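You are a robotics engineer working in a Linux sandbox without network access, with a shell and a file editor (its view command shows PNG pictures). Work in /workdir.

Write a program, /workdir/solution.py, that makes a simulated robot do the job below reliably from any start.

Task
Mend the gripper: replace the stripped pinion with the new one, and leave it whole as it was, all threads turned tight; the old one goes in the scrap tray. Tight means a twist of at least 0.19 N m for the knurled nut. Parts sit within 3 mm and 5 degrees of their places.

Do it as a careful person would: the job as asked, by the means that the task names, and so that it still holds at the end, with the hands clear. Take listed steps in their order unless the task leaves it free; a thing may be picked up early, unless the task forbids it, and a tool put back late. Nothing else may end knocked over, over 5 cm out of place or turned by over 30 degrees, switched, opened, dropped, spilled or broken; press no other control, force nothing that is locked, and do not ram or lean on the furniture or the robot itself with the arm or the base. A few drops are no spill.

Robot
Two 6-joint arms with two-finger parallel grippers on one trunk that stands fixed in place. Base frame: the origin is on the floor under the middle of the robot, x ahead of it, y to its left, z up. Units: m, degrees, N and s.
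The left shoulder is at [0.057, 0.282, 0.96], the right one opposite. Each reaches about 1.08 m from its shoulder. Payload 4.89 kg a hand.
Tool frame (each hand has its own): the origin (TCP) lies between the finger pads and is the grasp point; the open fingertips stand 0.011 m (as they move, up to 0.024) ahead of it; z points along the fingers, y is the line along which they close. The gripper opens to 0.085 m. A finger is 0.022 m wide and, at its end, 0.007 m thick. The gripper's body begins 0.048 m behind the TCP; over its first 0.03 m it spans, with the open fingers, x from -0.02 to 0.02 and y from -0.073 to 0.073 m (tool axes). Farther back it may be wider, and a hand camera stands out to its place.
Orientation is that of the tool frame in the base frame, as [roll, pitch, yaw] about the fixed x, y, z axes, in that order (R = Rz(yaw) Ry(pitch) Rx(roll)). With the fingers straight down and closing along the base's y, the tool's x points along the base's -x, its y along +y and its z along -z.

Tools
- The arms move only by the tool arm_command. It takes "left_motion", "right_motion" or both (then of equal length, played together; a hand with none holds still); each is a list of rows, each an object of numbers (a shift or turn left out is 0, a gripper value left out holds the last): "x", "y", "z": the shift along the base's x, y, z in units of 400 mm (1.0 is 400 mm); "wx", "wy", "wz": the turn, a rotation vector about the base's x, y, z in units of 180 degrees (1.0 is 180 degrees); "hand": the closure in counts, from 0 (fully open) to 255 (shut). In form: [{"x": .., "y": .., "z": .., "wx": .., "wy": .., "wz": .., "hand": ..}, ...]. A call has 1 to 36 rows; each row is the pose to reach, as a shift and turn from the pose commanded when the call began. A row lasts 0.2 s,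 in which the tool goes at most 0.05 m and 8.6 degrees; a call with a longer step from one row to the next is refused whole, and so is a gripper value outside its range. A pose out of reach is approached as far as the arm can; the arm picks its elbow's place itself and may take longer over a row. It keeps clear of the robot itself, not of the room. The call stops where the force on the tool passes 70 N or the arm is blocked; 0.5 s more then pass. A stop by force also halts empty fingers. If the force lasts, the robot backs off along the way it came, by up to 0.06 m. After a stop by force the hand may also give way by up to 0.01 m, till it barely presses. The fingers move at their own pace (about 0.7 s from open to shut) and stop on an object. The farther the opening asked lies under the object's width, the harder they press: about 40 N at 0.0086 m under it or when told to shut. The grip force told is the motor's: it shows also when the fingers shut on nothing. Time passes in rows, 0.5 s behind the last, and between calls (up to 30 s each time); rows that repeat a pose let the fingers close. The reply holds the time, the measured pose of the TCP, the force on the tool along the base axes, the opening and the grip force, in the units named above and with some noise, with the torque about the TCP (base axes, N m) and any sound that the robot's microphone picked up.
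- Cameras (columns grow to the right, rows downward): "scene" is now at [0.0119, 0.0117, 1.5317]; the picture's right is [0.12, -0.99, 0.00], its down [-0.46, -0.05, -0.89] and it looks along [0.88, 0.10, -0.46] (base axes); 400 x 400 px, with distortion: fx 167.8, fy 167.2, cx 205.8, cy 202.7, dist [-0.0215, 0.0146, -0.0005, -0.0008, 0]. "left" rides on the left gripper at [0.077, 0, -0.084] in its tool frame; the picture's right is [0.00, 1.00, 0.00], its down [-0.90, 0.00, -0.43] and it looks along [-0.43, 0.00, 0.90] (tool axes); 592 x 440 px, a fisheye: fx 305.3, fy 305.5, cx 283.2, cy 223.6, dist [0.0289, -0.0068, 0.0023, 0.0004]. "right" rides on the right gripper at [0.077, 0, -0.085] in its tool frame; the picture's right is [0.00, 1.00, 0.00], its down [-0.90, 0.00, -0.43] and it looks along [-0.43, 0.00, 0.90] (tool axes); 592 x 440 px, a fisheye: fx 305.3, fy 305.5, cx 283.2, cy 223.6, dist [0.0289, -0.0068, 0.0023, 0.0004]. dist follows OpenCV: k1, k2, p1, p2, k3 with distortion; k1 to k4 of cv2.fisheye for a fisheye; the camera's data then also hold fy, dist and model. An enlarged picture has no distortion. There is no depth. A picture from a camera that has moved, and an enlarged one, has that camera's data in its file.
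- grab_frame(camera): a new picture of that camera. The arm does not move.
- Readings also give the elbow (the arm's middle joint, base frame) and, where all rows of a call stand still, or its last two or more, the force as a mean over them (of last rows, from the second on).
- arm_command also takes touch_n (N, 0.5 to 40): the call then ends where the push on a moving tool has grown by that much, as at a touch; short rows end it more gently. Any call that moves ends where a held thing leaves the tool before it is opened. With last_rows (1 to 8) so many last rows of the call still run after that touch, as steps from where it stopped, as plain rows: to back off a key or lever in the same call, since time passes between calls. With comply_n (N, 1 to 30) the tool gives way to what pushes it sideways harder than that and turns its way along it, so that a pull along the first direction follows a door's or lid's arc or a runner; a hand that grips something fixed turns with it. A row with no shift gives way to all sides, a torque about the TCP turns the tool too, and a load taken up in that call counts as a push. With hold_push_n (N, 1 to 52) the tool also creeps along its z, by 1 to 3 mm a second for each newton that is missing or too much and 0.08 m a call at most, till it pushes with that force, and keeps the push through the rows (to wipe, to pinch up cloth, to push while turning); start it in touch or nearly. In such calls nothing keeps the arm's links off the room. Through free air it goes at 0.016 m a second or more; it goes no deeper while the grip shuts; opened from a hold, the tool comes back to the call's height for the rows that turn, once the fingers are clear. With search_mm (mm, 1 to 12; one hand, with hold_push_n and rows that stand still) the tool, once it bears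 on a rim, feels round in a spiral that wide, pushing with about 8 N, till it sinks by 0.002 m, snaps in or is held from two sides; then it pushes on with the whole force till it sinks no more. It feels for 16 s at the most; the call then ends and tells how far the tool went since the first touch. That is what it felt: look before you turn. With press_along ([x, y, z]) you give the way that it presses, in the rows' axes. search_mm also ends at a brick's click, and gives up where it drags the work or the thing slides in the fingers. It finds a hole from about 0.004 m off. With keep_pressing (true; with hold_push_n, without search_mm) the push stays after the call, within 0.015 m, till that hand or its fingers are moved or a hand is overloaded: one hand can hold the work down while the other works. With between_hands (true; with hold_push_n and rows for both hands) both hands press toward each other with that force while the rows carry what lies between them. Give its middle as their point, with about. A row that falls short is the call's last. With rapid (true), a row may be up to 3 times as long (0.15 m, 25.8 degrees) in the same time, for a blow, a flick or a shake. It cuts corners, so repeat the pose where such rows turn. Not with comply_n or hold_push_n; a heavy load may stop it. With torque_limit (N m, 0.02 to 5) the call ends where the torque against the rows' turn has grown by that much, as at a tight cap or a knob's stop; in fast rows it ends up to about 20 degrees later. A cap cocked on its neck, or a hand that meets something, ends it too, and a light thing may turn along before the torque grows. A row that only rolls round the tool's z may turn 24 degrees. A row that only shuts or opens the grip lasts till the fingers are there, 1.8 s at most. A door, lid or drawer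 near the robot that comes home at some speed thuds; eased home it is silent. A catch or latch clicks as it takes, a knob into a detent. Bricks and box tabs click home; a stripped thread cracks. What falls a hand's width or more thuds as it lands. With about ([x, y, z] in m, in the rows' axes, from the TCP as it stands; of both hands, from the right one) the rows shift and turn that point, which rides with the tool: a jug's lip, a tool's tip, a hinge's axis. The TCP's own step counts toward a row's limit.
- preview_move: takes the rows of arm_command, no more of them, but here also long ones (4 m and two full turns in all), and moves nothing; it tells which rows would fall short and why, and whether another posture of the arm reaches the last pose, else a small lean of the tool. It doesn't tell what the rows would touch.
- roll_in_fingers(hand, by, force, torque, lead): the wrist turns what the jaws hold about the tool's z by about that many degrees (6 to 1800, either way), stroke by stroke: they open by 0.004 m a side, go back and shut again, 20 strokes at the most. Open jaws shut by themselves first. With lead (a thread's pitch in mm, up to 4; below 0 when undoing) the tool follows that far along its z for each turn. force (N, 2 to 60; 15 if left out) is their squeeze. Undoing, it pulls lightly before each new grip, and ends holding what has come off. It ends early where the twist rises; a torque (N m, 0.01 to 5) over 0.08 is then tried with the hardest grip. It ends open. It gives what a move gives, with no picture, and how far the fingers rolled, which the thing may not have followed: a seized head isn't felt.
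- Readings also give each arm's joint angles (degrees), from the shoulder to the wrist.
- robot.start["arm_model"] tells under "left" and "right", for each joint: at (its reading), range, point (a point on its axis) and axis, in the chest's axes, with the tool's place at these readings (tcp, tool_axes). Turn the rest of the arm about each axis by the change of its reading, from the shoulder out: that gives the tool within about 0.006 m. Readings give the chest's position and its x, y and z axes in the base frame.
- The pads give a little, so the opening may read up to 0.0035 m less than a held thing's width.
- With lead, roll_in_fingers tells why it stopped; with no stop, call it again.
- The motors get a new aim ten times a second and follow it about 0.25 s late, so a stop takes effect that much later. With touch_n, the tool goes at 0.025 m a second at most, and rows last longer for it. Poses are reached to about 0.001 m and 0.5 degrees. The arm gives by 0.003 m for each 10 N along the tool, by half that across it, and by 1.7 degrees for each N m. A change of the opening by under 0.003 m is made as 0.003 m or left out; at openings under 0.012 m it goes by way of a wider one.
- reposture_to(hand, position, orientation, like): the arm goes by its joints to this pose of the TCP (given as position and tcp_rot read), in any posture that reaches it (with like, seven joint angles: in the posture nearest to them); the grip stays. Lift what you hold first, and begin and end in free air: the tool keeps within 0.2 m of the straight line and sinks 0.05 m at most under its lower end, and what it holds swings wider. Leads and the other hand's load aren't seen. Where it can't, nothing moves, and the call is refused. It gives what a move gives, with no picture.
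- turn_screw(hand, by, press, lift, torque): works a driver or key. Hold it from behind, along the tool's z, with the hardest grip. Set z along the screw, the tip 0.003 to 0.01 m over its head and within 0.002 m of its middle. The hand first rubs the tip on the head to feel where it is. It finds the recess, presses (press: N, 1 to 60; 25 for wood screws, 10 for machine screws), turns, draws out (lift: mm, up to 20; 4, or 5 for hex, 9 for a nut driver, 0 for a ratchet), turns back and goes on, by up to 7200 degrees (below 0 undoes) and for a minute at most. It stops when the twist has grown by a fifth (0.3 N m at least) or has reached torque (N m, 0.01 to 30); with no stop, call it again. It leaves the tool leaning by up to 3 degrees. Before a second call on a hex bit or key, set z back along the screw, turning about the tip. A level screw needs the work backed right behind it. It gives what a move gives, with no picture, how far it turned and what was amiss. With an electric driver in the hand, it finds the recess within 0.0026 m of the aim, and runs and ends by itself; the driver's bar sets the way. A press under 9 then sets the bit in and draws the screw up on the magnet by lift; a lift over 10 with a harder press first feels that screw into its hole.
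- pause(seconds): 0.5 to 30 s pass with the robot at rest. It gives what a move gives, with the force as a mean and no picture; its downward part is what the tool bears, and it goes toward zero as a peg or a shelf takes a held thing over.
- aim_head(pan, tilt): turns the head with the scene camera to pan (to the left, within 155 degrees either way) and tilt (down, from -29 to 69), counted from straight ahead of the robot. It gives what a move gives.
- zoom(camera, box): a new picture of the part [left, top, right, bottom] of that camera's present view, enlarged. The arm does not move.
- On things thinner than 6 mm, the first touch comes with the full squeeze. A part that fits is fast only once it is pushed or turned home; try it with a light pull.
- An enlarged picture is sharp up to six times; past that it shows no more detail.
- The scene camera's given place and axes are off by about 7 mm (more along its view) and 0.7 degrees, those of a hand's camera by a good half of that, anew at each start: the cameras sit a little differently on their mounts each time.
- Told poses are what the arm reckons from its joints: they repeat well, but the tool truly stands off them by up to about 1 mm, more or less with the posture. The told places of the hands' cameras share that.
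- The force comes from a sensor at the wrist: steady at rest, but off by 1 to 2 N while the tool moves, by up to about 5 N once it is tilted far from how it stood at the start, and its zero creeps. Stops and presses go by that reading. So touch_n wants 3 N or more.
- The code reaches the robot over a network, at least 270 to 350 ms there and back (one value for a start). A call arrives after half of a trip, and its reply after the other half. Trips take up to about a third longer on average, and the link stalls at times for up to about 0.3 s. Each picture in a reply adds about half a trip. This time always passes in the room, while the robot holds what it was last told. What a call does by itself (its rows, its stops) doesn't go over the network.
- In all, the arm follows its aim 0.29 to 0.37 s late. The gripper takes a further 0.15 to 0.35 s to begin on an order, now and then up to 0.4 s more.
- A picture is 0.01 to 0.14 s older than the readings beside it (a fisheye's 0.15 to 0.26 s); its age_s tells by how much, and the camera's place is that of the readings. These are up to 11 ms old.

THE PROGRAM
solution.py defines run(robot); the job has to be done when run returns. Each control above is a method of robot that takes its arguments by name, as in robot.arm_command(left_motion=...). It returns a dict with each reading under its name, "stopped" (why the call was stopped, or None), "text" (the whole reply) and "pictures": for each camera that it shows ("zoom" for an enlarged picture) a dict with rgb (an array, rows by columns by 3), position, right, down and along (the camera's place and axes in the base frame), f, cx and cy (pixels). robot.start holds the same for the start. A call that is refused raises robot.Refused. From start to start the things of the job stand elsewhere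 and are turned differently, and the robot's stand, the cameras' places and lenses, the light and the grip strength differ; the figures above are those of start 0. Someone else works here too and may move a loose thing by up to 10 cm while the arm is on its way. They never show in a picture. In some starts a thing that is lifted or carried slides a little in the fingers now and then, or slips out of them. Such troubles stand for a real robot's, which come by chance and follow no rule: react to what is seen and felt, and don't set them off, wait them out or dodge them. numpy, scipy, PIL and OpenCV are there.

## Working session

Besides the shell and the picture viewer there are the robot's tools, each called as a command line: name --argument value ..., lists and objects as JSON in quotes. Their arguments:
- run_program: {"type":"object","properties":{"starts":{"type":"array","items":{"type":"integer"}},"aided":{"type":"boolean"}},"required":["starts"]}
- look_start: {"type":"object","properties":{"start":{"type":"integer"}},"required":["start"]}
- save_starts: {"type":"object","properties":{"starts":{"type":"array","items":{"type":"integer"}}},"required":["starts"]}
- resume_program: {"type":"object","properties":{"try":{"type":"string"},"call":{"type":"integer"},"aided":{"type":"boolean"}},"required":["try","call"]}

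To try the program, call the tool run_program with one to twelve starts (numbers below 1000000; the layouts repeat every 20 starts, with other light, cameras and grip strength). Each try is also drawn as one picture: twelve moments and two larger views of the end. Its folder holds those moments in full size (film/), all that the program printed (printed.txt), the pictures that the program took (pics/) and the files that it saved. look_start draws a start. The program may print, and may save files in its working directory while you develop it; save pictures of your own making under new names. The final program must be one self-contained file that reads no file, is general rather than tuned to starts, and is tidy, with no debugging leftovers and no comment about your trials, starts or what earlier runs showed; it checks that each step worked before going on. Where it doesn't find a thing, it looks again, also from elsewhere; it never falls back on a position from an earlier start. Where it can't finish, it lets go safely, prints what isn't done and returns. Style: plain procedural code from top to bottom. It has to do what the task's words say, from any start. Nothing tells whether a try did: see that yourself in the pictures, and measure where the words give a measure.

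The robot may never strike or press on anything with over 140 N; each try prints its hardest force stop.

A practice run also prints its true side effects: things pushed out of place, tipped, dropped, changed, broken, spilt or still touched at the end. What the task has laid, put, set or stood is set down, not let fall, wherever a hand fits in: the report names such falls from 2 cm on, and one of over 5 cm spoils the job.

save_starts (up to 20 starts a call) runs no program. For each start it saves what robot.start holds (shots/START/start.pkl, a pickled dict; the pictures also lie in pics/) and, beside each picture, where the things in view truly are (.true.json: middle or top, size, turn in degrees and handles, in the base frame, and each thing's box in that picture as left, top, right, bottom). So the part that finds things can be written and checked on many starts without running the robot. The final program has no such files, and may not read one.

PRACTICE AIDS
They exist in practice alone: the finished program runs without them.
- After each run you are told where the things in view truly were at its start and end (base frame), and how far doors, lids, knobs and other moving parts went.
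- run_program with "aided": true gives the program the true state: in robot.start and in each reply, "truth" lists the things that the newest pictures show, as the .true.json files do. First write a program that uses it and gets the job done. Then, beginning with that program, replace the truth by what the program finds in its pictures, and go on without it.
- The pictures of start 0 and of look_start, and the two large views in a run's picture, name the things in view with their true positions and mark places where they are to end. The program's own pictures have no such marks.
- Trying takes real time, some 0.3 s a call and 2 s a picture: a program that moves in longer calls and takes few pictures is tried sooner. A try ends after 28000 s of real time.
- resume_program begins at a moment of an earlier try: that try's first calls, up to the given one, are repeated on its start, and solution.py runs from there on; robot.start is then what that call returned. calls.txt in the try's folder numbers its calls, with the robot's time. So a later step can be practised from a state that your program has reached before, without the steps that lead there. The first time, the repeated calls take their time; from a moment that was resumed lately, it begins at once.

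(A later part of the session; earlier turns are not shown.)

```bash
cd /workdir; cat dev/src/4_motion.py dev/src/5_seeing.py
```

```text
# ---------------------------------------------------------------- moving the working hand

def reading(name):
    return np.array(job["reply"][job["hand"] + "_" + name])


def measured_pose():
    axes = Rotation.from_euler("xyz", reading("tcp_rot"), degrees=True).as_matrix() @ FLIP
    return 1000 * reading("position") - FINGERTIP * axes[:, 2], axes


def opening():
    return 1000 * float(reading("grip_width"))


def wrist_angle():
    """The last joint's angle, signed so that it grows as the hand turns anticlockwise seen from above."""
    return job["side"] * reading("joint angles")[6]


def use_hand(side):
    job["side"], job["hand"] = side, "left" if side > 0 else "right"
    job["tip"], job["axes"] = measured_pose()


def play(rows, **limits):
    """Run rows of (fingertip place, turn since the call began, opening); returns whether one of the limits ended them."""
    motion = []
    for tip, spin, width in rows:
        axes = turn(spin) @ job["axes"]
        shift = tip - job["tip"] + FINGERTIP * (axes[:, 2] - job["axes"][:, 2])
        row = dict(zip(("x", "y", "z", "wx", "wy", "wz"), np.r_[shift / 400, spin / 180].tolist()))
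        if width is not None:
            row["hand"] = int(np.clip(round((87.2 - width) / 0.3466), 0, 255))
        motion.append(row)
    job["reply"] = job["robot"].arm_command(**{job["hand"] + "_motion": motion}, **limits)
    stopped = job["reply"]["stopped"]
    short = np.linalg.norm(measured_pose()[0] - tip) > 8
    job["tip"], job["axes"] = measured_pose() if stopped or short else (tip, axes)
    if job["held"] and (opening() < PARTS[job["held"]]["width"] - 3 or "left the tool" in (stopped or "")):
        name = let_go()
        raise Mishap(f"the {name} slipped out of the fingers")
    if stopped and not limits or short and not stopped:
        raise Mishap(stopped or "the arm fell short of its aim")
    return bool(stopped)


def shares(count, hold):
    count = int(np.clip(np.ceil(count), 1, 32))
    return [k / count for k in range(1, count + 1)] + [1.0] * hold


def roll(angle, rise=0.0, before=None, after=None, step=23.5, hold=0, **limits):
    """Turn the hand anticlockwise about its own axis, with the fingers set to an opening before and after."""
    axis = job["axes"][:, 2]
    rows = [(job["tip"] + share * rise * axis, share * angle * axis, None) for share in shares(abs(angle) / step, hold)]
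    if before is not None:
        rows.insert(0, (job["tip"], 0 * axis, before))
    if after is not None:
        rows.append((*rows[-1][:2], after))
    return play(rows, **limits)


def move(tip, axes=None, width=None, step=40, hold=0, **limits):
    """Move the fingertips in a straight line, turning the hand the way that keeps the wrist within its range."""
    spin = np.zeros(3)
    if axes is not None:
        heading = wrist_angle() - job["side"] * reading("joint angles")[0]
        swing = yaw_of(axes) - heading - wrap(yaw_of(job["axes"]) - heading)
        if abs(swing) > 110:
            roll(swing)
        spin = Rotation.from_matrix(axes @ job["axes"].T).as_rotvec(degrees=True)
    way = tip - job["tip"]
    count = max(np.linalg.norm(way) / step, np.linalg.norm(spin) / 8)
    return play([(job["tip"] + share * way, share * spin, width) for share in shares(count, hold)], **limits)


def set_fingers(width, hold=0):
    play([(job["tip"], np.zeros(3), width)] * (1 + hold))


def from_shoulder(place):
    return np.array([place[0] - 60, place[1] - 420 * job["side"], place[2] - 960])


def bearing(place):
    x, y, _ = from_shoulder(place)
    return np.degrees(np.arctan2(y, x))


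def reaches(tip, axes):
    """Whether the arm takes this pose with its elbow still a little bent."""
    wrist = from_shoulder(tip + (FINGERTIP + 242) * axes[:, 2])
    angle = np.arctan2(wrist[1], wrist[0]) + job["side"] * np.arcsin(134 / np.hypot(*wrist[:2]))
    ahead = np.array([np.cos(angle), np.sin(angle), 0])
    link = np.cross(axes[:, 2], np.cross(UP, ahead))
    wrist = wrist + 100 * link / np.linalg.norm(link)
    return (wrist @ ahead) ** 2 + wrist[2] ** 2 < 425 ** 2 + 392 ** 2 + 2 * 425 * 392 * np.cos(np.radians(14))


def leaning(tip, axes):
    """The axes, leant towards the shoulder by as little as lets the arm reach tip."""
    pivot = rz(bearing(tip))[:, 1]
    for lean in np.arange(0, 45, 0.5):
        if reaches(tip, turn(-lean * pivot) @ axes):
            return turn(-lean * pivot) @ axes
    raise Mishap("a place is out of reach")


def at_height(place, height):
    return np.array([place[0], place[1], job["table"] + height])


def rise():
    if job["tip"][2] < job["table"] + CLEAR - 1:
        tip = at_height(job["tip"], CLEAR)
        move(tip, None if reaches(tip, job["axes"]) else leaning(tip, job["axes"]), step=30)


def travel(tip, axes, width=None):
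    """Go to a pose by way of a height at which the hand and its load clear the model, and come to rest there."""
    rise()
    if tip[2] < job["table"] + CLEAR - 1:
        above = at_height(tip, CLEAR)
        move(above, leaning(above, axes), width)
    move(tip, leaning(tip, axes), width, hold=1)


def step_aside():
    rise()
    move(np.array([450.0, 480.0 * job["side"], job["table"] + 340]), LEVEL, hold=1)


# ---------------------------------------------------------------- finding things

def zoom(camera, middle, half):
    left, top = int(middle[0] - half), int(middle[1] - half)
    box = [left, top, left + int(2 * half), top + int(2 * half)]
    picture = job["robot"].zoom(camera=camera, box=box)["pictures"]["zoom"]
    tip, axes = measured_pose()
    return {"rgb": picture["rgb"], "cache": {}, "told f": picture["f"], "f": picture["f"],
            "centre": np.array([picture["cx"], picture["cy"]]), "eye": 1000 * np.array(picture["position"]),
            "axes": np.array([picture["right"], picture["down"], picture["along"]]),
            "tip": tip, "hand": axes, "width": opening(),
            "load": np.array(PARTS[job["held"]]["size"]) / 2 + 3 if job["held"] else (0, 0)}


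def look(point, radius):
    """An enlarged picture, from the working hand's camera, of what lies within about radius of a point."""
    tip, axes = measured_pose()
    sight = CAMERA_AXES @ ((point - tip) @ axes - CAMERA_PLACE - job["mount"][:3])
    aside = np.hypot(*sight[:2]) + 1e-6
    camera = job["robot"].start["pictures"][job["hand"]]
    size = np.array(camera["rgb"].shape[1::-1])
    middle = [camera["cx"], camera["cy"]] + camera["f"] * np.arctan2(aside, sight[2]) * sight[:2] / aside
    half = np.clip(camera["f"] * radius / np.linalg.norm(sight), 49, size.min() / 2 - 1)
    return mounted(zoom(job["hand"], np.clip(middle, half, size - half), half), job["mount"])


def tones(view, points):
    """Log red/green, log blue/green and log brightness where a grid of points falls in the picture; nan where unseen."""
    rgb = sample(blurred(view), pixels(view, points))
    hidden = (rgb.sum(2) == 0) | behind_hand(view, points.reshape(-1, 3)).reshape(points.shape[:2])
    logs = np.log(np.dstack([rgb, rgb.mean(2)]) + 6)
    return np.where(hidden[..., None], np.nan, logs[..., [0, 2, 3]] - logs[..., [1]] * [1, 1, 0])


def likeness(view, points, colour):
    """How well the picture shows a colour at a grid of points: 1 at best, 0.5 at the edge of its range."""
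    middle, spread = COLOURS[colour]
    distance = (((tones(view, points) - job["table tone"] - middle) / spread) ** 2).sum(2)
    return np.nan_to_num(1 / (1 + distance ** 2 / 2))


def on_model(points):
    place, axes = job["model"]
    return place + np.asarray(points, float) @ axes.T


def part_box(name, place):
    half = np.array(PARTS[name]["size"]) * [0.5, 0.5, 0]
    return np.array([place - half, place + half + PARTS[name]["size"][2] * UP])


def model_boxes(without=None):
    fitted = [part_box(name, PARTS[name]["seat"]) for name in job["fitted"] if name != without]
    return np.array([*BLOCK_BOXES, *fitted])


def model_shape(view, place, axes, extra=()):
    """The model's edges as it is built up now, less those that it hides from this view."""
    edges = [BLOCK, *extra] + [put(NUT, PARTS[name]["seat"]) for name in job["fitted"] if "nut" in name]
    edges = np.concatenate(edges if "bracket" in job["fitted"] else edges + [POSTS])
    eye = (view["eye"] - place) @ axes
    crossings = (model_boxes()[:, :, None] - edges[:, 0]) / (eye - edges[:, 0] + 1e-9)
    enter, leave = crossings.min(1).max(2), crossings.max(1).min(2)
    return edges[~((enter < leave) & (enter * np.linalg.norm(eye) > 2)).any(0)]


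def scan_for_model(view, places, yaws, radius):
    """The likeliest rough poses of the model near some places, the best first, each as score, place and axes."""
    extra = [put(PLATE, 77 * UP)] if "bracket" in job["fitted"] else []
    results = [spot(view, model_shape(view, place, LEVEL, extra)[::2], [(place, rz(yaw)) for yaw in yaws], radius)
               for place in places]
    return sorted(results, key=lambda result: -result[0])


def head_guesses():
    """Rough places of the model, as the head's camera sees it from one direction after another."""
    camera = job["robot"].start["pictures"]["scene"]
    for pan, tilt in ((0, 42), (0, 47), (20, 42), (-20, 42)):
        job["reply"] = job["robot"].aim_head(pan=pan, tilt=tilt)
        view = zoom("scene", (camera["cx"], camera["cy"]), 0.37 * camera["f"])
        middle = on_plane(view, np.array(view["rgb"].shape[1::-1]) / 2, job["table"] * UP)
        places = middle + grid(np.arange(-200, 151, 50), np.arange(-250, 251, 50)).reshape(-1, 3)
        for score, place, axes in scan_for_model(view, places, (-15, 0, 15), 28):
            red, blue, _ = tones(view, place + grid((-10, 0, 10), (-8, 0, 8), 83) @ axes.T).mean((0, 1))
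            if score > 0.2 and red > 0.1 and blue < -0.5:
                yield place
                break


def see_model(view, place, axes, radius):
    """Fit the model near a pose and, if it is there, remember that pose."""
    poses = [(place, axes @ rz(yaw)) for yaw in (-2, -1, 0, 1, 2)]
    place, axes, quality = locate(view, model_shape(view, place, axes), poses, radius)
    if quality > 0.5:
        job["model"] = place, axes
    return quality > 0.5


def overview(place):
    travel(at_height(place, 230) - [50, 0, 0], LEVEL)
    return look(at_height(place, 40), 1000)


def view_model(tip_on_model, yaw, tilt=LEVEL):
    """Hover over a point of the model, turned by yaw against it, and measure afresh where the model stands."""
    for attempt in range(3):
        travel(at_height(on_model(tip_on_model), CLEAR), job["model"][1] @ rz(yaw) @ tilt)
        if see_model(look(on_model(50 * UP), 85), *job["model"], 5 + 10 * attempt):
            return
        place, axes = job["model"]
        places = place + grid(np.arange(-120, 121, 40), np.arange(-120, 121, 40)).reshape(-1, 3)
        score, place, axes = scan_for_model(overview(place), places, yaw_of(axes) + np.arange(-30, 31, 5), 22)[0]
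        if score > 0.2:
            job["model"] = place, axes
    raise Mishap("the model can't be made out")


def hand_points(width):
    """Points on the undersides of the fingers, their linkage, the gripper's body and its camera."""
    finger = [grid(np.linspace(-reach, reach, 5), width / 2 + np.linspace(0, out, count), z)
              for reach, out, count, z in ((11, 7, 2, 0), (11, 13, 3, 6), (14, 15, 4, 30), (18, 35, 6, 40))]
    body = [grid(np.linspace(-20, 20, 7), np.linspace(0, 73, 12), 70),
            grid(np.linspace(-100, 38, 20), np.linspace(0, 30, 5), 92)]
    half = np.concatenate([points.reshape(-1, 3) for points in finger + body])
    return np.concatenate([half, half * [1, -1, 1]])


def clearance(tip, axes, width, name):
    """The hand's least distance from the model and from the loose parts other than the named one."""
    points = tip + hand_points(width) @ axes.T
    groups = [(*job["model"], model_boxes(name))]
    groups += [(*pose, part_box(other, 0 * UP)[None]) for other, pose in job["loose"].items() if other != name]
    gaps = []
    for place, frame, boxes in groups:
        local = ((points - place) @ frame)[:, None]
        outside = np.maximum(boxes[:, 0] - local, local - boxes[:, 1])
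        gaps.append((np.linalg.norm(np.maximum(outside, 0), axis=2) + np.minimum(outside.max(2), 0)).min())
    return min(gaps)


def free_spots(view, colour, size, wish, height=0):
    """Places on a surface of one colour with room for a footprint (or a disc) of some size, the nearest to wish first."""
    points = on_model(grid(np.arange(-220, 160, 2), np.arange(-330, 331, 2), height))
    free = cv2.medianBlur((likeness(view, points, colour) > 0.3).astype(np.uint8), 5)
    for place, _ in job["loose"].values():
        free[np.linalg.norm(points - place, axis=2) < 17] = 0
    outline = cv2.MORPH_ELLIPSE if size[0] == size[1] else cv2.MORPH_RECT
    footprint = cv2.getStructuringElement(outline, (int(size[1] / 2) | 1, int(size[0] / 2) | 1))
    places = points[cv2.erode(free, footprint, borderValue=0) > 0]
    return places[np.argsort(np.linalg.norm(places - wish, axis=1))]


def patches(view, name, near):
    """Places where a patch of the part's colour and size lies on the table, the likeliest first."""
    length, width, height = PARTS[name]["size"]
    points = on_model(grid(np.arange(-220, 124, 2), np.arange(-330, 331, 2), 0.6 * height))
    like = likeness(view, points, PARTS[name]["colour"]).astype(np.float32)
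    merit = cv2.GaussianBlur(like, (0, 0), (length + width) / 16) - 1.5 * cv2.GaussianBlur(like, (0, 0), (length + width) / 4)
    peaks = (merit == cv2.dilate(merit, np.ones((11, 11)))) & (merit > 0.08)
    order = np.argsort(np.linalg.norm(points[peaks] - near, axis=1) / 1000 - merit[peaks])
    return [at_height(place, 0) for place in points[peaks][order]]


def floor_under(view, place):
    """The height of what a part rests on: the block's base, a tray's floor or the table."""
    local = (place - job["model"][0]) @ job["model"][1]
    if abs(local[0]) < 55 and abs(local[1]) < 65:
        return 17
    surroundings = at_height(place, 4) + ring(22, 0)[None, :, 0]
    return 4 * (max(likeness(view, surroundings, colour).mean() for colour in ("red", "green")) > 0.25)
```

```bash
cd /workdir; cat dev/src/6_handling.py dev/src/7_nuts.py
```

```text
# ---------------------------------------------------------------- picking up and putting down

def seat_of(name):
    return on_model(PARTS[name]["seat"]), job["model"][1]


def held_pose():
    offset, axes = job["grasp"]
    return job["tip"] + job["axes"] @ offset, job["axes"] @ axes


def hand_for(place, axes):
    """The hand's pose that brings the held part to a pose."""
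    hand = axes @ job["grasp"][1].T
    return place - hand @ job["grasp"][0], hand


def let_go():
    """Note that the held part is now loose, where the hand had it; returns its name."""
    name, job["held"] = job["held"], None
    job["loose"][name] = held_pose()
    return name


def spins(name):
    """The turns that have to be tried to recognise a part."""
    return {"bracket": np.arange(-90, 90, 2), "pinion": np.arange(-12, 13, 3)}.get(name.split()[-1], [0])


def grasp_pose(name, place, axes):
    """The hand's pose for gripping an upright part: clear of other things, and leaning as far as the errand needs."""
    part = PARTS[name]
    tip = place + part["grip"] * UP
    goals = [tip + 15 * UP] + [at_height(seat_of(name)[0], part["peg"] + part["grip"] + 6)] * (name != "old pinion")
    lean = max(np.degrees(np.arccos(min(leaning(goal, LEVEL)[2, 2], 1))) for goal in goals)
    if name == "bracket":
        yaws = yaw_of(axes) + np.array([0, 180])
    else:
        yaws = (bearing(tip) if lean > 0.1 else yaw_of(job["model"][1])) + np.array(sorted(range(-180, 180, 15), key=abs))
    best = None
    for yaw in [yaw for yaw in wrap(yaws) if -160 <= yaw * job["side"] <= 130]:
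        hand = rz(yaw) @ ry(-lean * np.sign(np.cos(np.radians(yaw - bearing(tip)))))
        pose = tip + 11 * abs(hand[2, 0]) * UP, hand
        room = min(clearance(*pose, part["width"] + 11, name), 5) - 10 * (not reaches(*pose))
        if best is None or room > best[0] + 0.5:
            best = room, pose
    if best[0] < -1:
        raise Mishap(f"there is no room to grip the {name}")
    return best[1]


def has_colour(view, name, place):
    top = place + ring(0.38 * PARTS[name]["width"], PARTS[name]["size"][2] * (name != "bracket"))[None, :, 0]
    return likeness(view, top, PARTS[name]["colour"]).mean() > 0.12


def taken(name, place):
    """Whether another part is known to lie at a place."""
    return any(np.linalg.norm((place - pose[0])[:2]) < 10 for other, pose in job["loose"].items() if other != name)


def inspect(name, place, axes):
    """Look from close by for the part near a place on the table, and note its pose if it is there."""
    part = PARTS[name]
    tip, hand = grasp_pose(name, place, axes)
    hover = tip + 40 * UP
    travel(hover if clearance(hover, hand, 50, name) > 5 else at_height(tip, CLEAR), hand, part["width"] + 11)
    view = look(place + part["size"][2] / 2 * UP, part["size"][0] / 2 + 28)
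    place = at_height(place, floor_under(view, place))
    poses = [(place, rz(yaw_of(axes) + spin)) for spin in spins(name)]
    place, axes, quality = locate(view, part["shape"], poses, 16)
    if quality < 0.6 or not has_colour(view, name, place) or taken(name, place):
        return False
    job["loose"][name] = place, axes
    return True


def seat_yaw(name):
    """The hand's heading against the model at which it fits between the posts and the jaws."""
    return -90 * job["side"] if name == "collar" or "pinion" in name else 0


def seen_on_peg(name):
    """Look from above whether the part is on its peg, and note it as fitted or as loose there if it is."""
    part = PARTS[name]
    job["loose"].pop(name, None)
    job["fitted"].add(name)
    view_model(part["seat"], seat_yaw(name))
    job["fitted"].discard(name)
    seat, axes = job["loose"][name] = seat_of(name)
    view = look(seat + 12 * UP, part["size"][0] / 2 + 18)
    turns = spins(name) if "pinion" in name else (-1, 0, 1)
    poses = [(seat + height * UP, axes @ rz(spin)) for height in np.arange(0, 14, 1.5) for spin in turns]
    place, axes, quality = locate(view, part["shape"], poses, 1.2)
    if quality < 0.5 or not has_colour(view, name, place):
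        return False
    job["loose"][name] = np.r_[seat[:2], place[2]], axes
    if place[2] < seat[2] + 4 or "nut" in name:
        del job["loose"][name]
        job["fitted"].add(name)
    return True


def find(name):
    """Find a part that isn't known to be fitted: where it was last, on its peg, or anywhere on the table."""
    last, axes = job["loose"].get(name, (on_model((0, 0, 0)), LEVEL))
    if name in job["loose"] and last[2] < job["table"] + 30 and inspect(name, last, axes):
        return
    if last[2] > job["table"] + 30 and np.linalg.norm((last - seat_of(name)[0])[:2]) < 25 and seen_on_peg(name):
        return
    for shift in ((0, 0, 0), (-50, -110, 0), (-50, 110, 0)):
        for place in patches(overview(on_model(shift)), name, last)[:3]:
            if not taken(name, place) and inspect(name, place, axes):
                return
    raise Mishap(f"the {name} can't be found")


def pick_up(name):
    """Grip a part, on the model or wherever it lies, and lift it clear."""
    part = PARTS[name]
    if name in job["fitted"]:
        view_model(part["seat"], seat_yaw(name))
        place, axes = job["loose"][name] = seat_of(name)
        job["fitted"].discard(name)
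        tip, hand = place + part["grip"] * UP, axes @ rz(seat_yaw(name))
    else:
        place, axes = job["loose"][name]
        tip, hand = grasp_pose(name, place, axes)
    if np.linalg.norm((tip - job["tip"])[:2]) > 25 or abs(yaw_of(hand @ job["axes"].T)) > 20:
        travel(at_height(tip, CLEAR), hand)
    move(tip + (part["size"][2] - part["grip"] + 8) * UP, hand, part["width"] + 11, step=25)
    move(tip, step=5, hold=1, touch_n=7)
    take_hold(name, place, axes if name in ("bracket", "new pinion") else rz(yaw_of(hand)))
    lift()


def take_hold(name, place, axes):
    width = PARTS[name]["width"]
    set_fingers(width - 5.5, hold=1)
    if abs(opening() - width) > 2:
        raise Mishap(f"the fingers missed the {name}")
    job["grasp"] = (place - job["tip"]) @ job["axes"], job["axes"].T @ axes
    job["held"] = name
    job["loose"].pop(name, None)
    job["fitted"].discard(name)


def lift():
    """Draw the held part straight up, gently for as long as it may be on a peg."""
    place = held_pose()[0]
    if place[2] > job["table"] + 30:
        free = job["table"] + PARTS[job["held"]]["peg"] + 3 - place[2]
        move(job["tip"] + max(free, 3) * UP, step=5)
    rise()


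def check_grasp():
    """Measure how the held part lies in the fingers; returns whether it has stayed as it was gripped."""
    part = PARTS[job["held"]]
    place, axes = held_pose()
    view = look(place + part["size"][2] / 2 * UP, part["size"][0] / 2 + 12)
    offset, relative = job["grasp"]
    place, axes = view["tip"] + view["hand"] @ offset, view["hand"] @ relative
    turns = spins(job["held"]) if "pinion" in job["held"] else [0]
    seen, seen_axes, quality = locate(view, part["shape"], [(place, axes @ rz(spin)) for spin in turns], 4, tilt=2)
    if quality < 0.45 or np.linalg.norm(seen - place) > 2 or seen_axes[:, 2] @ axes[:, 2] < np.cos(np.radians(5)):
        return False
    spin = yaw_of(axes.T @ seen_axes) * ("pinion" in job["held"])
    job["grasp"] = ((seen + place) / 2 - view["tip"]) @ view["hand"], relative @ rz(spin)
    return True


def set_down(place, hand):
    """Lower the held part till it rests on the surface at a place, let go and withdraw."""
    name = job["held"]
    tip = place - hand @ job["grasp"][0]
    travel(tip + 18 * UP, hand)
    move(tip + 4 * UP, step=5, touch_n=5) or move(tip - 5 * UP, step=1.5, hold=1, touch_n=3)
    if job["tip"][2] > tip[2] + 8:
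        raise Mishap(f"something lies where the {name} was to go")
    let_go()
    job["loose"][name] = place, rz(yaw_of(job["loose"][name][1]))
    set_fingers(PARTS[name]["width"] + 11)
    move(job["tip"] + 25 * UP, step=15)


def park(name):
    """Put the held part down on a free piece of table in front of the model."""
    wish = on_model([*PARKING[name], 0])
    tilt = rz(-yaw_of(job["grasp"][1].T)) @ job["grasp"][1].T
    travel(at_height(on_model([-60, PARKING[name][1] / 2, 0]), CLEAR), job["model"][1] @ tilt)
    view = look(wish, 1000)
    for spare in (40, 30, 20):
        length, width = PARTS[name]["size"][0] + spare / 2, PARTS[name]["width"] + spare
        options = [(0, (length, width)), (-90 * job["side"], (width, length))] if name == "bracket" else [(0, (width, width))]
        for yaw, size in options:
            hand = job["model"][1] @ rz(yaw) @ tilt
            for place in free_spots(view, "table", size, wish)[:600:3]:
                tip = place - hand @ job["grasp"][0]
                if reaches(tip, hand) and clearance(tip, hand, PARTS[name]["width"] + 11, name) > spare / 4:
                    return set_down(place, hand)
    raise Mishap(f"there is no free place for the {name}")


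def scrap(name):
    """Set the held part down in the red tray."""
    for shift in (130, -130, 0):
        travel(at_height(on_model([-50, shift, 0]), CLEAR + 40), LEVEL)
        places = free_spots(look(on_model([0, 1.4 * shift, 0]), 1000), "red", (66, 66), on_model([-100, 0, 0]), 4)
        if len(places):
            place = (places[0] + places.mean(0)) / 2
            return set_down(place, leaning(place + 35 * UP, rz(bearing(place))))
    raise Mishap("the scrap tray can't be found")


# ---------------------------------------------------------------- fitting parts onto the block

def probe(place, axes):
    """Bring the held part slowly down to a pose; returns how far short of it something holds the part up."""
    tip, hand = hand_for(place, axes)
    move(tip, hand, step=2, hold=2)
    return measured_pose()[0][2] - tip[2]


def line_up(name, yaw):
    """Hover over the part's seat and measure both the block and the grasp; returns the axes that the part is to have."""
    relative = job["grasp"][1]
    view_model(PARTS[name]["seat"], yaw, rz(yaw_of(relative)) @ relative.T)
    if not check_grasp():
        raise Mishap(f"the {name} has shifted in the fingers")
    period = {"bracket": 180, "new pinion": TOOTH}.get(name, 1)
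    return job["model"][1] @ rz(period * round((yaw + yaw_of(job["grasp"][1])) / period))


def onto_peg(name, axes):
    """Feel the held part onto its peg, trying to either side if it doesn't sink; returns the place that let it on."""
    seat, peg = seat_of(name)[0], PARTS[name]["peg"]
    move(*hand_for(at_height(seat, peg + 10), axes), step=20)
    move(*hand_for(at_height(seat, peg + 3), axes), step=3, hold=1, touch_n=5)
    seat = seat - (measured_pose()[0] - job["tip"]) / 2
    for x, y in ((0, 0), (1.3, 0), (-1.3, 0), (0, 1.3), (0, -1.3), (2.6, 0), (-2.6, 0)):
        place = seat + rz(yaw_of(job["axes"])) @ [x, y, 0]
        move(*hand_for(at_height(place, peg + 2), axes))
        if probe(at_height(place, peg - 3.5), axes) < 2.2:
            return place
        move(job["tip"] + 5.5 * UP)
    raise Mishap(f"the {name} doesn't go onto its peg")


def mesh_with_racks(place, axes):
    """Lower the pinion to the racks and turn it till its teeth go between theirs; returns the axes at which they do."""
    move(*hand_for(at_height(place, RACK_TOP + 3), axes), step=4, touch_n=7)
    for spin in (0, 4, -4, 8, -8, 12, -12, 2, -2, 6, -6, 10, -10):
        move(*hand_for(at_height(place, RACK_TOP + 2), axes @ rz(spin)))
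        if probe(at_height(place, RACK_TOP - 3.5), axes @ rz(spin)) < 1.8:
            return axes @ rz(spin)
        move(job["tip"] + 5.5 * UP)
    raise Mishap("the pinion doesn't mesh with the racks")


def fit_part(name):
    """Slide the held pinion, collar or bracket down to its seat, let go and see that it sits there."""
    part = PARTS[name]
    axes = line_up(name, seat_yaw(name))
    place = onto_peg(name, axes)
    if name == "new pinion":
        axes = mesh_with_racks(place, axes)
    move(*hand_for(at_height(place, part["seat"][2] + 2), axes), step=3, touch_n=8)
    if probe(at_height(place, part["seat"][2] - 1.5), axes) > 4:
        raise Mishap(f"the {name} doesn't go home")
    let_go()
    set_fingers(part["width"] + 11)
    if not (seen_on_peg(name) and name in job["fitted"]):
        raise Mishap(f"the {name} doesn't sit in its place")


# ---------------------------------------------------------------- the knurled nuts

def nut_yaw(name):
    return bearing(seat_of(name)[0]) - yaw_of(job["model"][1])


def nut_grip(name, height, yaw=None):
    """The hand's pose with its axis through a nut and its fingertips at a height; it leans only if it has to."""
    stud = seat_of(name)[0]
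    hand = leaning(at_height(stud, 103), job["model"][1] @ rz(nut_yaw(name) if yaw is None else yaw))
    dip = 19 * np.hypot(*hand[:2, 2])
    return at_height(stud, 95) + (height + dip - 95) * hand[:, 2], hand


def feel_nut_top(name):
    """Press lightly on the nut's top with nearly shut fingers; returns how much higher it is than a seated nut's."""
    top = at_height(seat_of(name)[0], 97.6)
    hand = nut_grip(name, 97)[1]
    move(top + 14 * UP, hand, 14, step=20)
    move(top - 14 * UP, step=1.5, touch_n=4)
    move(job["tip"] - 2 * UP, hold=2)
    height = measured_pose()[0][2] - 7 * np.hypot(*hand[:2, 2]) - top[2]
    move(job["tip"] + 7 * UP)
    return height


def grip_deep(name, yaw):
    """Take the whole knurl in the hardest grip, which the bracket's flanges allow only near one heading of the hand."""
    move(*nut_grip(name, 93, yaw), 32, step=20)
    move(*nut_grip(name, 86.5, yaw), step=3, hold=1, touch_n=7)
    zero = reading("torque")[2]
    set_fingers(0, hold=1)
    if abs(opening() - PARTS[name]["width"]) > 2:
        job["fitted"].discard(name)
        job["loose"][name] = seat_of(name)
        raise Mishap(f"the fingers missed the {name}")
    return zero


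def sweep(name, way, height, limit):
    """One stroke of the wrist with a light grip, upwards (1) or downwards (-1); returns whether it ended early."""
    tip = nut_grip(name, height)[0]
    if np.linalg.norm(np.cross(tip - job["tip"], job["axes"][:, 2])) > 0.3 or job["tip"][2] < job["table"] + 90:
        move(tip, width=32)
    roll(-way * STROKE / 2 - wrist_angle(), rise=(tip - job["tip"]) @ job["axes"][:, 2])
    bite = 1.0 * (way < 0 and height > 93)
    if roll(way * STROKE, rise=way * STROKE / 360 - bite, before=22 - way / 2, after=32, torque_limit=limit):
        set_fingers(32)
        return True
    return False


def unscrew(name):
    """Break a nut loose, undo it with strokes of the wrist and lift it off its stud."""
    view_model(PARTS[name]["seat"], 0)
    move(*nut_grip(name, 106, -ARC), 32, step=20)
    for _ in range(2):
        grip_deep(name, -ARC)
        roll(2 * ARC, step=4, after=32)
    for stroke in range(11):
        if sweep(name, 1, 91.5 + min(stroke, 1), 0.3) or stroke < 6:
            continue
        tip, hand = nut_grip(name, THREAD_START + PARTS[name]["grip"])
        move(tip, hand)
        set_fingers(0, hold=2)
        slack = reading("mean force")[2]
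        move(tip + 2.5 * UP, hold=2)
        pull = slack - reading("mean force")[2]
        move(tip)
        if pull < 2.5:
            take_hold(name, at_height(seat_of(name)[0], THREAD_START), rz(yaw_of(hand)))
            return lift()
        set_fingers(32)
    raise Mishap(f"the {name} doesn't come off")


def tighten(name):
    """Turn the nut on in small steps with the hardest grip; returns the twist that it bears."""
    for arc in range(4):
        zero = grip_deep(name, ARC)
        twists = [0.0, 0.0]
        while len(twists) < 8 and np.mean(twists[-3:]) < TIGHT + 0.1:
            roll(-ARC / 3, hold=2)
            twists.append(reading("torque")[2] - zero)
        set_fingers(32)
        twist = np.mean(twists[-3:])
        if twist > TIGHT + 0.1 or arc and twist < 0.08:
            break
    return twist


def screw_on(name):
    """Set the held nut on its stud, run it down with a light grip, tighten it and feel that it is down."""
    onto_peg(name, line_up(name, nut_yaw(name)))
    let_go()
    set_fingers(32)
    del job["loose"][name]
    job["fitted"].add(name)
    move(*nut_grip(name, 94))
    for stroke in range(12):
        snug = sweep(name, -1, 94 if stroke < 2 else 92, 0.08 if stroke > 4 else 0.15)
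        if (snug and stroke > 4 or stroke > 7) and tighten(name) > TIGHT + 0.03:
            move(job["tip"] + 20 * UP)
            if feel_nut_top(name) > 1.5:
                raise Mishap(f"the {name} has bound above its seat")
            job["tight"].add(name)
            return
    raise Mishap(f"the {name} doesn't come tight")
```

```bash
cd /workdir; cat dev/src/8_job.py dev/wrap.py dev/off.py; ls runs
```

```text
# ---------------------------------------------------------------- the job

def calibrate(views, place, axes):
    """Fit the camera's mount and the model's pose to views of the whole model; returns the share of edges that agree."""
    def scene(x):
        return [(mounted(view, x[:7]), put(WHOLE, place + [x[7], x[8], 0], axes @ rz(x[9]))) for view in views]

    unknowns, quality = fit(scene, np.r_[job["mount"], 0, 0, 0], [4, 4, 4, 0.5, 0.5, 0.5, 0.7, 2, 2, 1])
    job["mount"] = unknowns[:7]
    job["model"] = place + [unknowns[7], unknowns[8], 0], axes @ rz(unknowns[9])
    return quality


def survey(guess):
    """Measure the model, the table's height and the hand camera's mount; returns whether the model is near guess."""
    job["mount"] = np.zeros(7)
    view = overview(guess)
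    places = guess + grid((-25, 25), (-25, 25)).reshape(-1, 3)
    score, place, axes = scan_for_model(view, places, np.arange(-30, 31, 3), 27)[0]
    if score < 0.2:
        return False
    job["model"] = place, axes
    job["table tone"] = np.nanmedian(tones(view, on_model(grid(np.arange(-125, -70, 3), np.arange(-70, 71, 3)))), axis=(0, 1))
    views, sightings = [], []
    for yaw in (0, 90, -90, -160):
        travel(at_height(place, 160) - [20, 0, 0], rz(yaw * job["side"]))
        view = look(place + 80 * UP, 75)
        sight = pixels(view, place + 85 * UP)
        poses = [(on_plane(view, sight, place + (85 + rise_by) * UP) - 85 * UP, axes @ rz(spin))
                 for rise_by in range(-14, 15, 2) for spin in ((-1, 0, 1) if views else (-3, -2, -1, 0, 1, 2, 3))]
        score, seen, axes = spot(view, WHOLE, poses, 14)
        if score < 0.3:
            return False
        views.append(view)
        sightings.append(seen - place)
    shifts = np.linalg.lstsq(np.vstack([np.c_[-view["hand"], LEVEL[:, :2]] for view in views]),
                             np.concatenate(sightings), rcond=None)[0]
    job["mount"][:3] = shifts[:3]
    if calibrate(views, place + [*shifts[3:], 0], axes) < 0.6:
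        return False
    travel(*nut_grip("near nut", CLEAR))
    error = feel_nut_top("near nut")
    job["table"] += error
    job["mount"][2] += error
    set_fingers(36)
    job["model"] = job["model"][0] + error * UP, job["model"][1]
    move(*nut_grip("near nut", 92), step=4, hold=2, touch_n=7)
    return calibrate(views + [look(job["tip"], 28)], *job["model"]) > 0.6


def recover():
    """After a mishap: put down what is still held, or open the fingers, and lift the hand clear."""
    if job["held"]:
        lift()
        park(job["held"])
    else:
        set_fingers(max(opening(), min(opening() + 11, 43)))
    rise()


def bring(name, destination):
    """Take a part and hand it to destination(name), beginning again after a mishap."""
    for attempt in range(7):
        try:
            if attempt:
                recover()
            if name not in job["fitted"]:
                find(name)
            if name in job["fitted"] and destination is fit_part:
                return
            if name in job["fitted"] and "nut" in name:
                unscrew(name)
            else:
                pick_up(name)
            return destination(name)
        except Mishap as mishap:
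            print(f"Trying again: {mishap}.")
    raise Mishap(f"the {name} couldn't be brought to its place")


def mend():
    for side in (1, -1):
        use_hand(side)
        step_aside()
    for guess in head_guesses():
        use_hand(1 if guess[1] > 25 else -1)
        if survey(guess):
            break
        step_aside()
    else:
        raise Mishap("the model gripper can't be found")
    for name in ("near nut", "far nut", "bracket", "collar"):
        bring(name, park)
    bring("old pinion", scrap)
    for name in ("new pinion", "collar", "bracket"):
        bring(name, fit_part)
    for name in ("far nut", "near nut"):
        bring(name, screw_on)


def run(robot):
    job.clear()
    job.update(robot=robot, reply=robot.start, table=TABLE, held=None, loose={}, tight=set(),
               fitted=set(PARTS) - {"new pinion"})
    try:
        mend()
        print("The gripper is mended and the stripped pinion is in the scrap tray.")
    except Mishap as mishap:
        print(f"The job isn't done: {mishap}.")
        recover()
    step_aside()


# ======== development wrapper
import pickle as _pk, time as _tm, traceback as _tb, sys as _sy
_LOG = open('log.txt', 'w'); _N = [0]; _DEPTH = [0]; _T0 = _tm.time(); _TRUTH = {}
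def _f(v):
    if isinstance(v, dict): return v.get('name', 'dict')
    if callable(v): return v.__name__
    if isinstance(v, np.ndarray):
        if v.shape == (3, 3): return 'R(%.1f,%.1f)' % (yaw_of(v), np.degrees(np.arccos(min(v[2, 2], 1))))
        return str(np.round(v, 2).tolist()).replace(' ', '') if v.size <= 11 else 'arr%s' % (v.shape,)
    if isinstance(v, (tuple, list)): return '(' + ','.join(_f(e) for e in v[:4]) + (',..%d' % len(v) if len(v) > 4 else '') + ')'
    if isinstance(v, (float, np.floating)): return '%.3g' % v if abs(v) < 100 else '%.1f' % v
    return str(v)
def _log(*a):
    _LOG.write('%6.1f ' % job['reply']['clock'] + ' ' * _DEPTH[0] + ' '.join(str(e) for e in a) + '\n'); _LOG.flush()
def _tr(r):
    for t in r.get('truth') or []:
        if 'centre' in t and any(k in t['name'] for k in ('nut', 'pinion', 'collar', 'bracket', 'rack', 'body')):
            _log('   T', t['name'], [round(1000 * c) for c in t['centre']], 'yaw', t['yaw'], 'tilt', t['tilt'])
def _wrap(name, entry=True):
    fn = globals()[name]
    def inner(*a, **k):
        head = name + _f(a) + (str({x: _f(y) for x, y in k.items()}) if k else '')
        if entry: _log('>', head)
        _DEPTH[0] += 1
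        try: r = fn(*a, **k)
        except Mishap as e:
            _DEPTH[0] -= 1; _log('!', name, e); raise
        _DEPTH[0] -= 1
        if r is not None or not entry: _log('<', name if entry else head, '=', _f(r))
        return r
    inner.__name__ = name
    globals()[name] = inner
_play = play
def play(rows, **k):
    try: return _play(rows, **k)
    finally:
        r = job['reply']; h = job['hand']; p = measured_pose()
        extra = [l for l in r['text'].split('\n') if not l.startswith(('chest', 'head', 'left', 'right', 'clock', 'stopped'))]
        _log('.', _sy._getframe(2).f_code.co_name, len(rows), np.round(p[0], 1).tolist(), 'e', np.round(p[0] - rows[-1][0], 1).tolist(), _f(p[1]), 'j6 %.0f' % wrist_angle(), 'F', r.get(h + '_mean force', r.get(h + '_wrist_force')), 'Tz', r[h + '_torque'][2], 'w %.1f' % opening(), 'g', r[h + '_gripper_force'], (r['stopped'] or '')[:110], extra or '')
_zoom = zoom
def zoom(camera, middle, half):
    rb = job['robot']; z = rb.zoom; got = []
    class _R:
        start = rb.start
        def zoom(self, **k): got.append(z(**k)); return got[0]
    job['robot'] = _R()
    try: v = _zoom(camera, middle, half)
    finally: job['robot'] = rb
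    _N[0] += 1; f = _sy._getframe(1)
    while f.f_code.co_name in ('look', 'inner', 'overview'): f = f.f_back
    v['name'] = 'v%03d_%s' % (_N[0], f.f_code.co_name)
    cv2.imwrite(v['name'] + '.png', v['rgb'][:, :, ::-1])
    _pk.dump({**{k: x for k, x in v.items() if k not in ('rgb', 'cache')}, 'truth': got[0].get('truth'), 'camera': camera, 'job': {k: x for k, x in job.items() if k not in ('robot', 'reply')}}, open(v['name'] + '.pkl', 'wb'))
    _log('LOOK', v['name']); _tr(got[0])
    return v
for _n in ('survey', 'bring', 'pick_up', 'find', 'inspect', 'park', 'scrap', 'set_down', 'fit_part', 'onto_peg', 'mesh_with_racks', 'unscrew', 'screw_on', 'tighten', 'recover', 'view_model', 'check_grasp', 'feel_nut_top', 'seen_on_peg', 'grip_deep') + tuple(globals().get('_MORE', ())):
    if _n in globals(): _wrap(_n)
for _n in ('locate', 'scan_for_model', 'calibrate', 'grasp_pose', 'patches', 'free_spots', 'floor_under', 'probe', 'has_colour'):
    if _n in globals(): _wrap(_n, False)
_run = run
def run(robot):
    try: _run(robot)
    except Exception:
        _log(_tb.format_exc()); print(_tb.format_exc()[-600:])
    _log('END mount', _f(job.get('mount')), 'table', job['table'], 'real', round(_tm.time() - _T0), 'cpu', round(_tm.process_time()))
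import glob, pickle, sys, os
D=os.path.dirname(os.path.abspath(__file__))
for _f in sorted(glob.glob(D+'/src/[1-9]*.py')): exec(compile(open(_f).read(),_f,'exec'))
GS={0:(877,50),1:(777,50),7:(827,-50),13:(877,-100)}
def old(f):
    p=pickle.load(open(f[:-4]+'.pkl','rb')); rgb=cv2.imread(f[:-4]+'.png')[:,:,::-1].copy()
    t,R=p['tool']; s=int(f.split('start')[1].split('/')[0])
    v={'rgb':rgb,'told f':p['f'],'centre':np.array([p['cx'],p['cy']]),'tip':t*1000+23.6*R[:,2],'hand':R@FLIP,'width':p['width']*1000,'load':(0,0),'cache':{},'truth':p['truth'],'name':f.split('runs/')[1][:-4],'G':np.array([*GS[s],740.]),'s':s}
    return mounted(v,np.zeros(7))
def load(f):
    v=pickle.load(open(f[:-4]+'.pkl','rb')); v['rgb']=cv2.imread(f[:-4]+'.png')[:,:,::-1].copy(); v['cache']={}; v['name']=f.split('runs/')[1][:-4]; return v
def draw(view, edges, up=1):
    im=cv2.resize(view['rgb'][:,:,::-1],None,fx=up,fy=up,interpolation=cv2.INTER_CUBIC).copy()
    uv,n,seen,scale=trace(view,edges); f=match(view,edges,0.5); o=((f[0]-uv)*n).sum(1)
    for p,w,d in zip(uv[seen],f[2][seen],o[seen]):
        good=w>0.2 and abs(d)<max(0.25*scale,1.2)
        cv2.circle(im,tuple(np.round(((p+0.5)*up-0.5)*16).astype(int)),20,(0,255,0) if good else (0,0,255),-1,cv2.LINE_AA,4)
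    return im
def sheet(ims,cols,w,out='/tmp/m1.png'):
    ims=[cv2.resize(i,(w,int(w*i.shape[0]/i.shape[1])),interpolation=cv2.INTER_AREA) for i in ims]
    while len(ims)%cols: ims.append(np.zeros_like(ims[0]))
    cv2.imwrite(out,np.vstack([np.hstack(ims[i:i+cols]) for i in range(0,len(ims),cols)]))
002_start1
003_start1
004_start1
005_start1
006_start1
006_start9
007_start0
007_start1
007_start13
007_start7
008_start1
009_start1
010_start1
011_start20
011_start21
011_start22
011_start23
011_start24
011_start25
011_start26
011_start27
011_start28
011_start29
011_start30
011_start31
012_start1
012_start14
012_start7
```

run_program --starts '[1,7,3,17]' --aided true

```text
start 1: the program ran to its end; ended at 841 s after 402 calls; force stops 0; side effects: none; picture: runs/013_start1/film.png
truly, at the start (base frame, m): rack jaw middle [0.784, 0.06, 0.817], turned -90.0 degrees; rack jaw middle [0.77, 0.04, 0.817], turned 90.0 degrees; new pinion middle [0.766, -0.104, 0.754], turned -86.0 degrees; shaft bracket middle [0.777, 0.05, 0.823], turned -90.0 degrees; knurled nut middle [0.736, 0.05, 0.83], turned -90.0 degrees; knurled nut middle [0.818, 0.05, 0.83], turned -90.0 degrees; stripped pinion middle [0.777, 0.049, 0.795], turned 0.0 degrees; grip scrap top [0.777, 0.24, 0.744], turned -90.0 degrees; motor driver middle [0.722, 0.425, 0.758], turned -90.0 degrees; range sensor middle [0.792, 0.38, 0.763], turned -90.0 degrees; scrap tray middle [0.777, 0.24, 0.749], turned -90.0 degrees; control board middle [0.737, 0.495, 0.758], turned -90.0 degrees; planet gear middle [0.727, -0.267, 0.755], turned -90.0 degrees; beacon middle [0.807, 0.47, 0.762], turned -90.0 degrees; rover wheel middle [0.882, 0.377, 0.756], turned -90.0 degrees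; module board middle [0.807, 0.47, 0.744], turned -90.0 degrees
truly, at the end (base frame, m): rack jaw middle [0.784, 0.061, 0.817], turned -90.0 degrees; rack jaw middle [0.77, 0.04, 0.817], turned 90.0 degrees; new pinion middle [0.777, 0.05, 0.795], turned -180.0 degrees; shaft bracket middle [0.777, 0.05, 0.823], turned -91.0 degrees; knurled nut middle [0.736, 0.05, 0.83], turned 90.0 degrees; knurled nut middle [0.818, 0.05, 0.83], turned 107.0 degrees; stripped pinion middle [0.768, 0.232, 0.754], turned 76.0 degrees; grip scrap top [0.777, 0.24, 0.744], turned -90.0 degrees; hand knob middle [0.72, -0.465, 0.758], turned 0.0 degrees; motor driver middle [0.722, 0.425, 0.758], turned -90.0 degrees
The gripper is mended and the stripped pinion is in the scrap tray.

start 7: the program ran to its end; ended at 744 s after 340 calls; force stops 0; side effects: none; picture: runs/013_start7/film.png
truly, at the start (base frame, m): rack jaw middle [0.834, -0.04, 0.817], turned -90.0 degrees; rack jaw middle [0.82, -0.06, 0.817], turned 90.0 degrees; new pinion middle [0.821, -0.228, 0.754], turned -106.0 degrees; shaft bracket middle [0.827, -0.05, 0.823], turned -90.0 degrees; knurled nut middle [0.786, -0.05, 0.83], turned -90.0 degrees; knurled nut middle [0.868, -0.05, 0.83], turned -90.0 degrees; stripped pinion middle [0.827, -0.051, 0.795], turned 0.0 degrees; grip scrap top [0.827, 0.14, 0.744], turned -90.0 degrees; planet gear middle [0.777, -0.367, 0.755], turned -90.0 degrees; planet gear middle [0.857, -0.367, 0.755], turned -90.0 degrees; spares tray middle [0.821, -0.228, 0.749], turned -106.0 degrees; ring gear board middle [0.857, -0.465, 0.744], turned -90.0 degrees; planet gear middle [0.937, -0.367, 0.755], turned -90.0 degrees; hand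 knob middle [0.77, -0.565, 0.758], turned 0.0 degrees; ring gear middle [0.885, -0.512, 0.755], turned -90.0 degrees; gripper body middle [0.827, -0.05, 0.785], turned -90.0 degrees
truly, at the end (base frame, m): rack jaw middle [0.834, -0.04, 0.817], turned -90.0 degrees; rack jaw middle [0.82, -0.061, 0.817], turned 90.0 degrees; new pinion middle [0.827, -0.05, 0.795], turned -25.0 degrees; shaft bracket middle [0.827, -0.051, 0.823], turned -90.0 degrees; knurled nut middle [0.786, -0.05, 0.83], turned 77.0 degrees; knurled nut middle [0.868, -0.05, 0.83], turned 68.0 degrees; stripped pinion middle [0.814, 0.131, 0.754], turned -54.0 degrees; grip scrap top [0.827, 0.14, 0.744], turned -90.0 degrees
The gripper is mended and the stripped pinion is in the scrap tray.

start 3: the program ran to its end; ended at 781 s after 357 calls; force stops 0; side effects: none; picture: runs/013_start3/film.png
truly, at the start (base frame, m): rack jaw middle [0.784, 0.06, 0.817], turned -90.0 degrees; rack jaw middle [0.77, 0.04, 0.817], turned 90.0 degrees; new pinion middle [0.734, -0.11, 0.754], turned -70.0 degrees; shaft bracket middle [0.777, 0.05, 0.823], turned -90.0 degrees; knurled nut middle [0.736, 0.05, 0.83], turned -90.0 degrees; knurled nut middle [0.818, 0.05, 0.83], turned -90.0 degrees; stripped pinion middle [0.777, 0.049, 0.795], turned 0.0 degrees; grip scrap top [0.777, 0.24, 0.744], turned -90.0 degrees; planet gear middle [0.727, -0.267, 0.755], turned -90.0 degrees; planet gear middle [0.807, -0.267, 0.755], turned -90.0 degrees; ring gear board middle [0.807, -0.365, 0.744], turned -90.0 degrees; hand knob middle [0.72, -0.465, 0.758], turned 0.0 degrees; spares tray middle [0.734, -0.11, 0.749], turned -70.0 degrees; motor driver middle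 [0.722, 0.425, 0.758], turned -90.0 degrees; ring gear middle [0.835, -0.412, 0.755], turned -90.0 degrees; planet gear middle [0.887, -0.267, 0.755], turned -90.0 degrees
truly, at the end (base frame, m): rack jaw middle [0.784, 0.06, 0.817], turned -90.0 degrees; rack jaw middle [0.77, 0.039, 0.817], turned 90.0 degrees; new pinion middle [0.777, 0.05, 0.795], turned -154.0 degrees; shaft bracket middle [0.777, 0.05, 0.823], turned -90.0 degrees; knurled nut middle [0.736, 0.05, 0.83], turned 81.0 degrees; knurled nut middle [0.818, 0.049, 0.83], turned 64.0 degrees; stripped pinion middle [0.767, 0.232, 0.754], turned 87.0 degrees; grip scrap top [0.777, 0.24, 0.744], turned -90.0 degrees; hand knob middle [0.72, -0.465, 0.758], turned 0.0 degrees; motor driver middle [0.722, 0.425, 0.758], turned -90.0 degrees
The gripper is mended and the stripped pinion is in the scrap tray.

start 17: the program ran to its end; ended at 885 s after 444 calls; force stops 0; side effects: none; picture: runs/013_start17/film.png
truly, at the start (base frame, m): rack jaw middle [0.884, 0.06, 0.817], turned -90.0 degrees; rack jaw middle [0.87, 0.04, 0.817], turned 90.0 degrees; new pinion middle [0.859, -0.143, 0.754], turned -70.0 degrees; shaft bracket middle [0.877, 0.05, 0.823], turned -90.0 degrees; knurled nut middle [0.836, 0.05, 0.83], turned -90.0 degrees; knurled nut middle [0.918, 0.05, 0.83], turned -90.0 degrees; stripped pinion middle [0.877, 0.049, 0.795], turned 0.0 degrees; grip scrap top [0.877, 0.24, 0.744], turned -90.0 degrees; planet gear middle [0.827, -0.267, 0.755], turned -90.0 degrees; spares tray middle [0.859, -0.143, 0.749], turned -70.0 degrees; planet gear middle [0.907, -0.267, 0.755], turned -90.0 degrees; hand knob middle [0.82, -0.465, 0.758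], turned 0.0 degrees; ring gear board middle [0.907, -0.365, 0.744], turned -90.0 degrees
truly, at the end (base frame, m): rack jaw middle [0.884, 0.06, 0.817], turned -90.0 degrees; rack jaw middle [0.87, 0.039, 0.817], turned 90.0 degrees; new pinion middle [0.876, 0.05, 0.795], turned -128.0 degrees; shaft bracket middle [0.877, 0.05, 0.823], turned -90.0 degrees; knurled nut middle [0.836, 0.05, 0.83], turned 88.0 degrees; knurled nut middle [0.918, 0.05, 0.83], turned 99.0 degrees; stripped pinion middle [0.867, 0.233, 0.754], turned 77.0 degrees; grip scrap top [0.877, 0.24, 0.744], turned -90.0 degrees
The gripper is mended and the stripped pinion is in the scrap tray.
```

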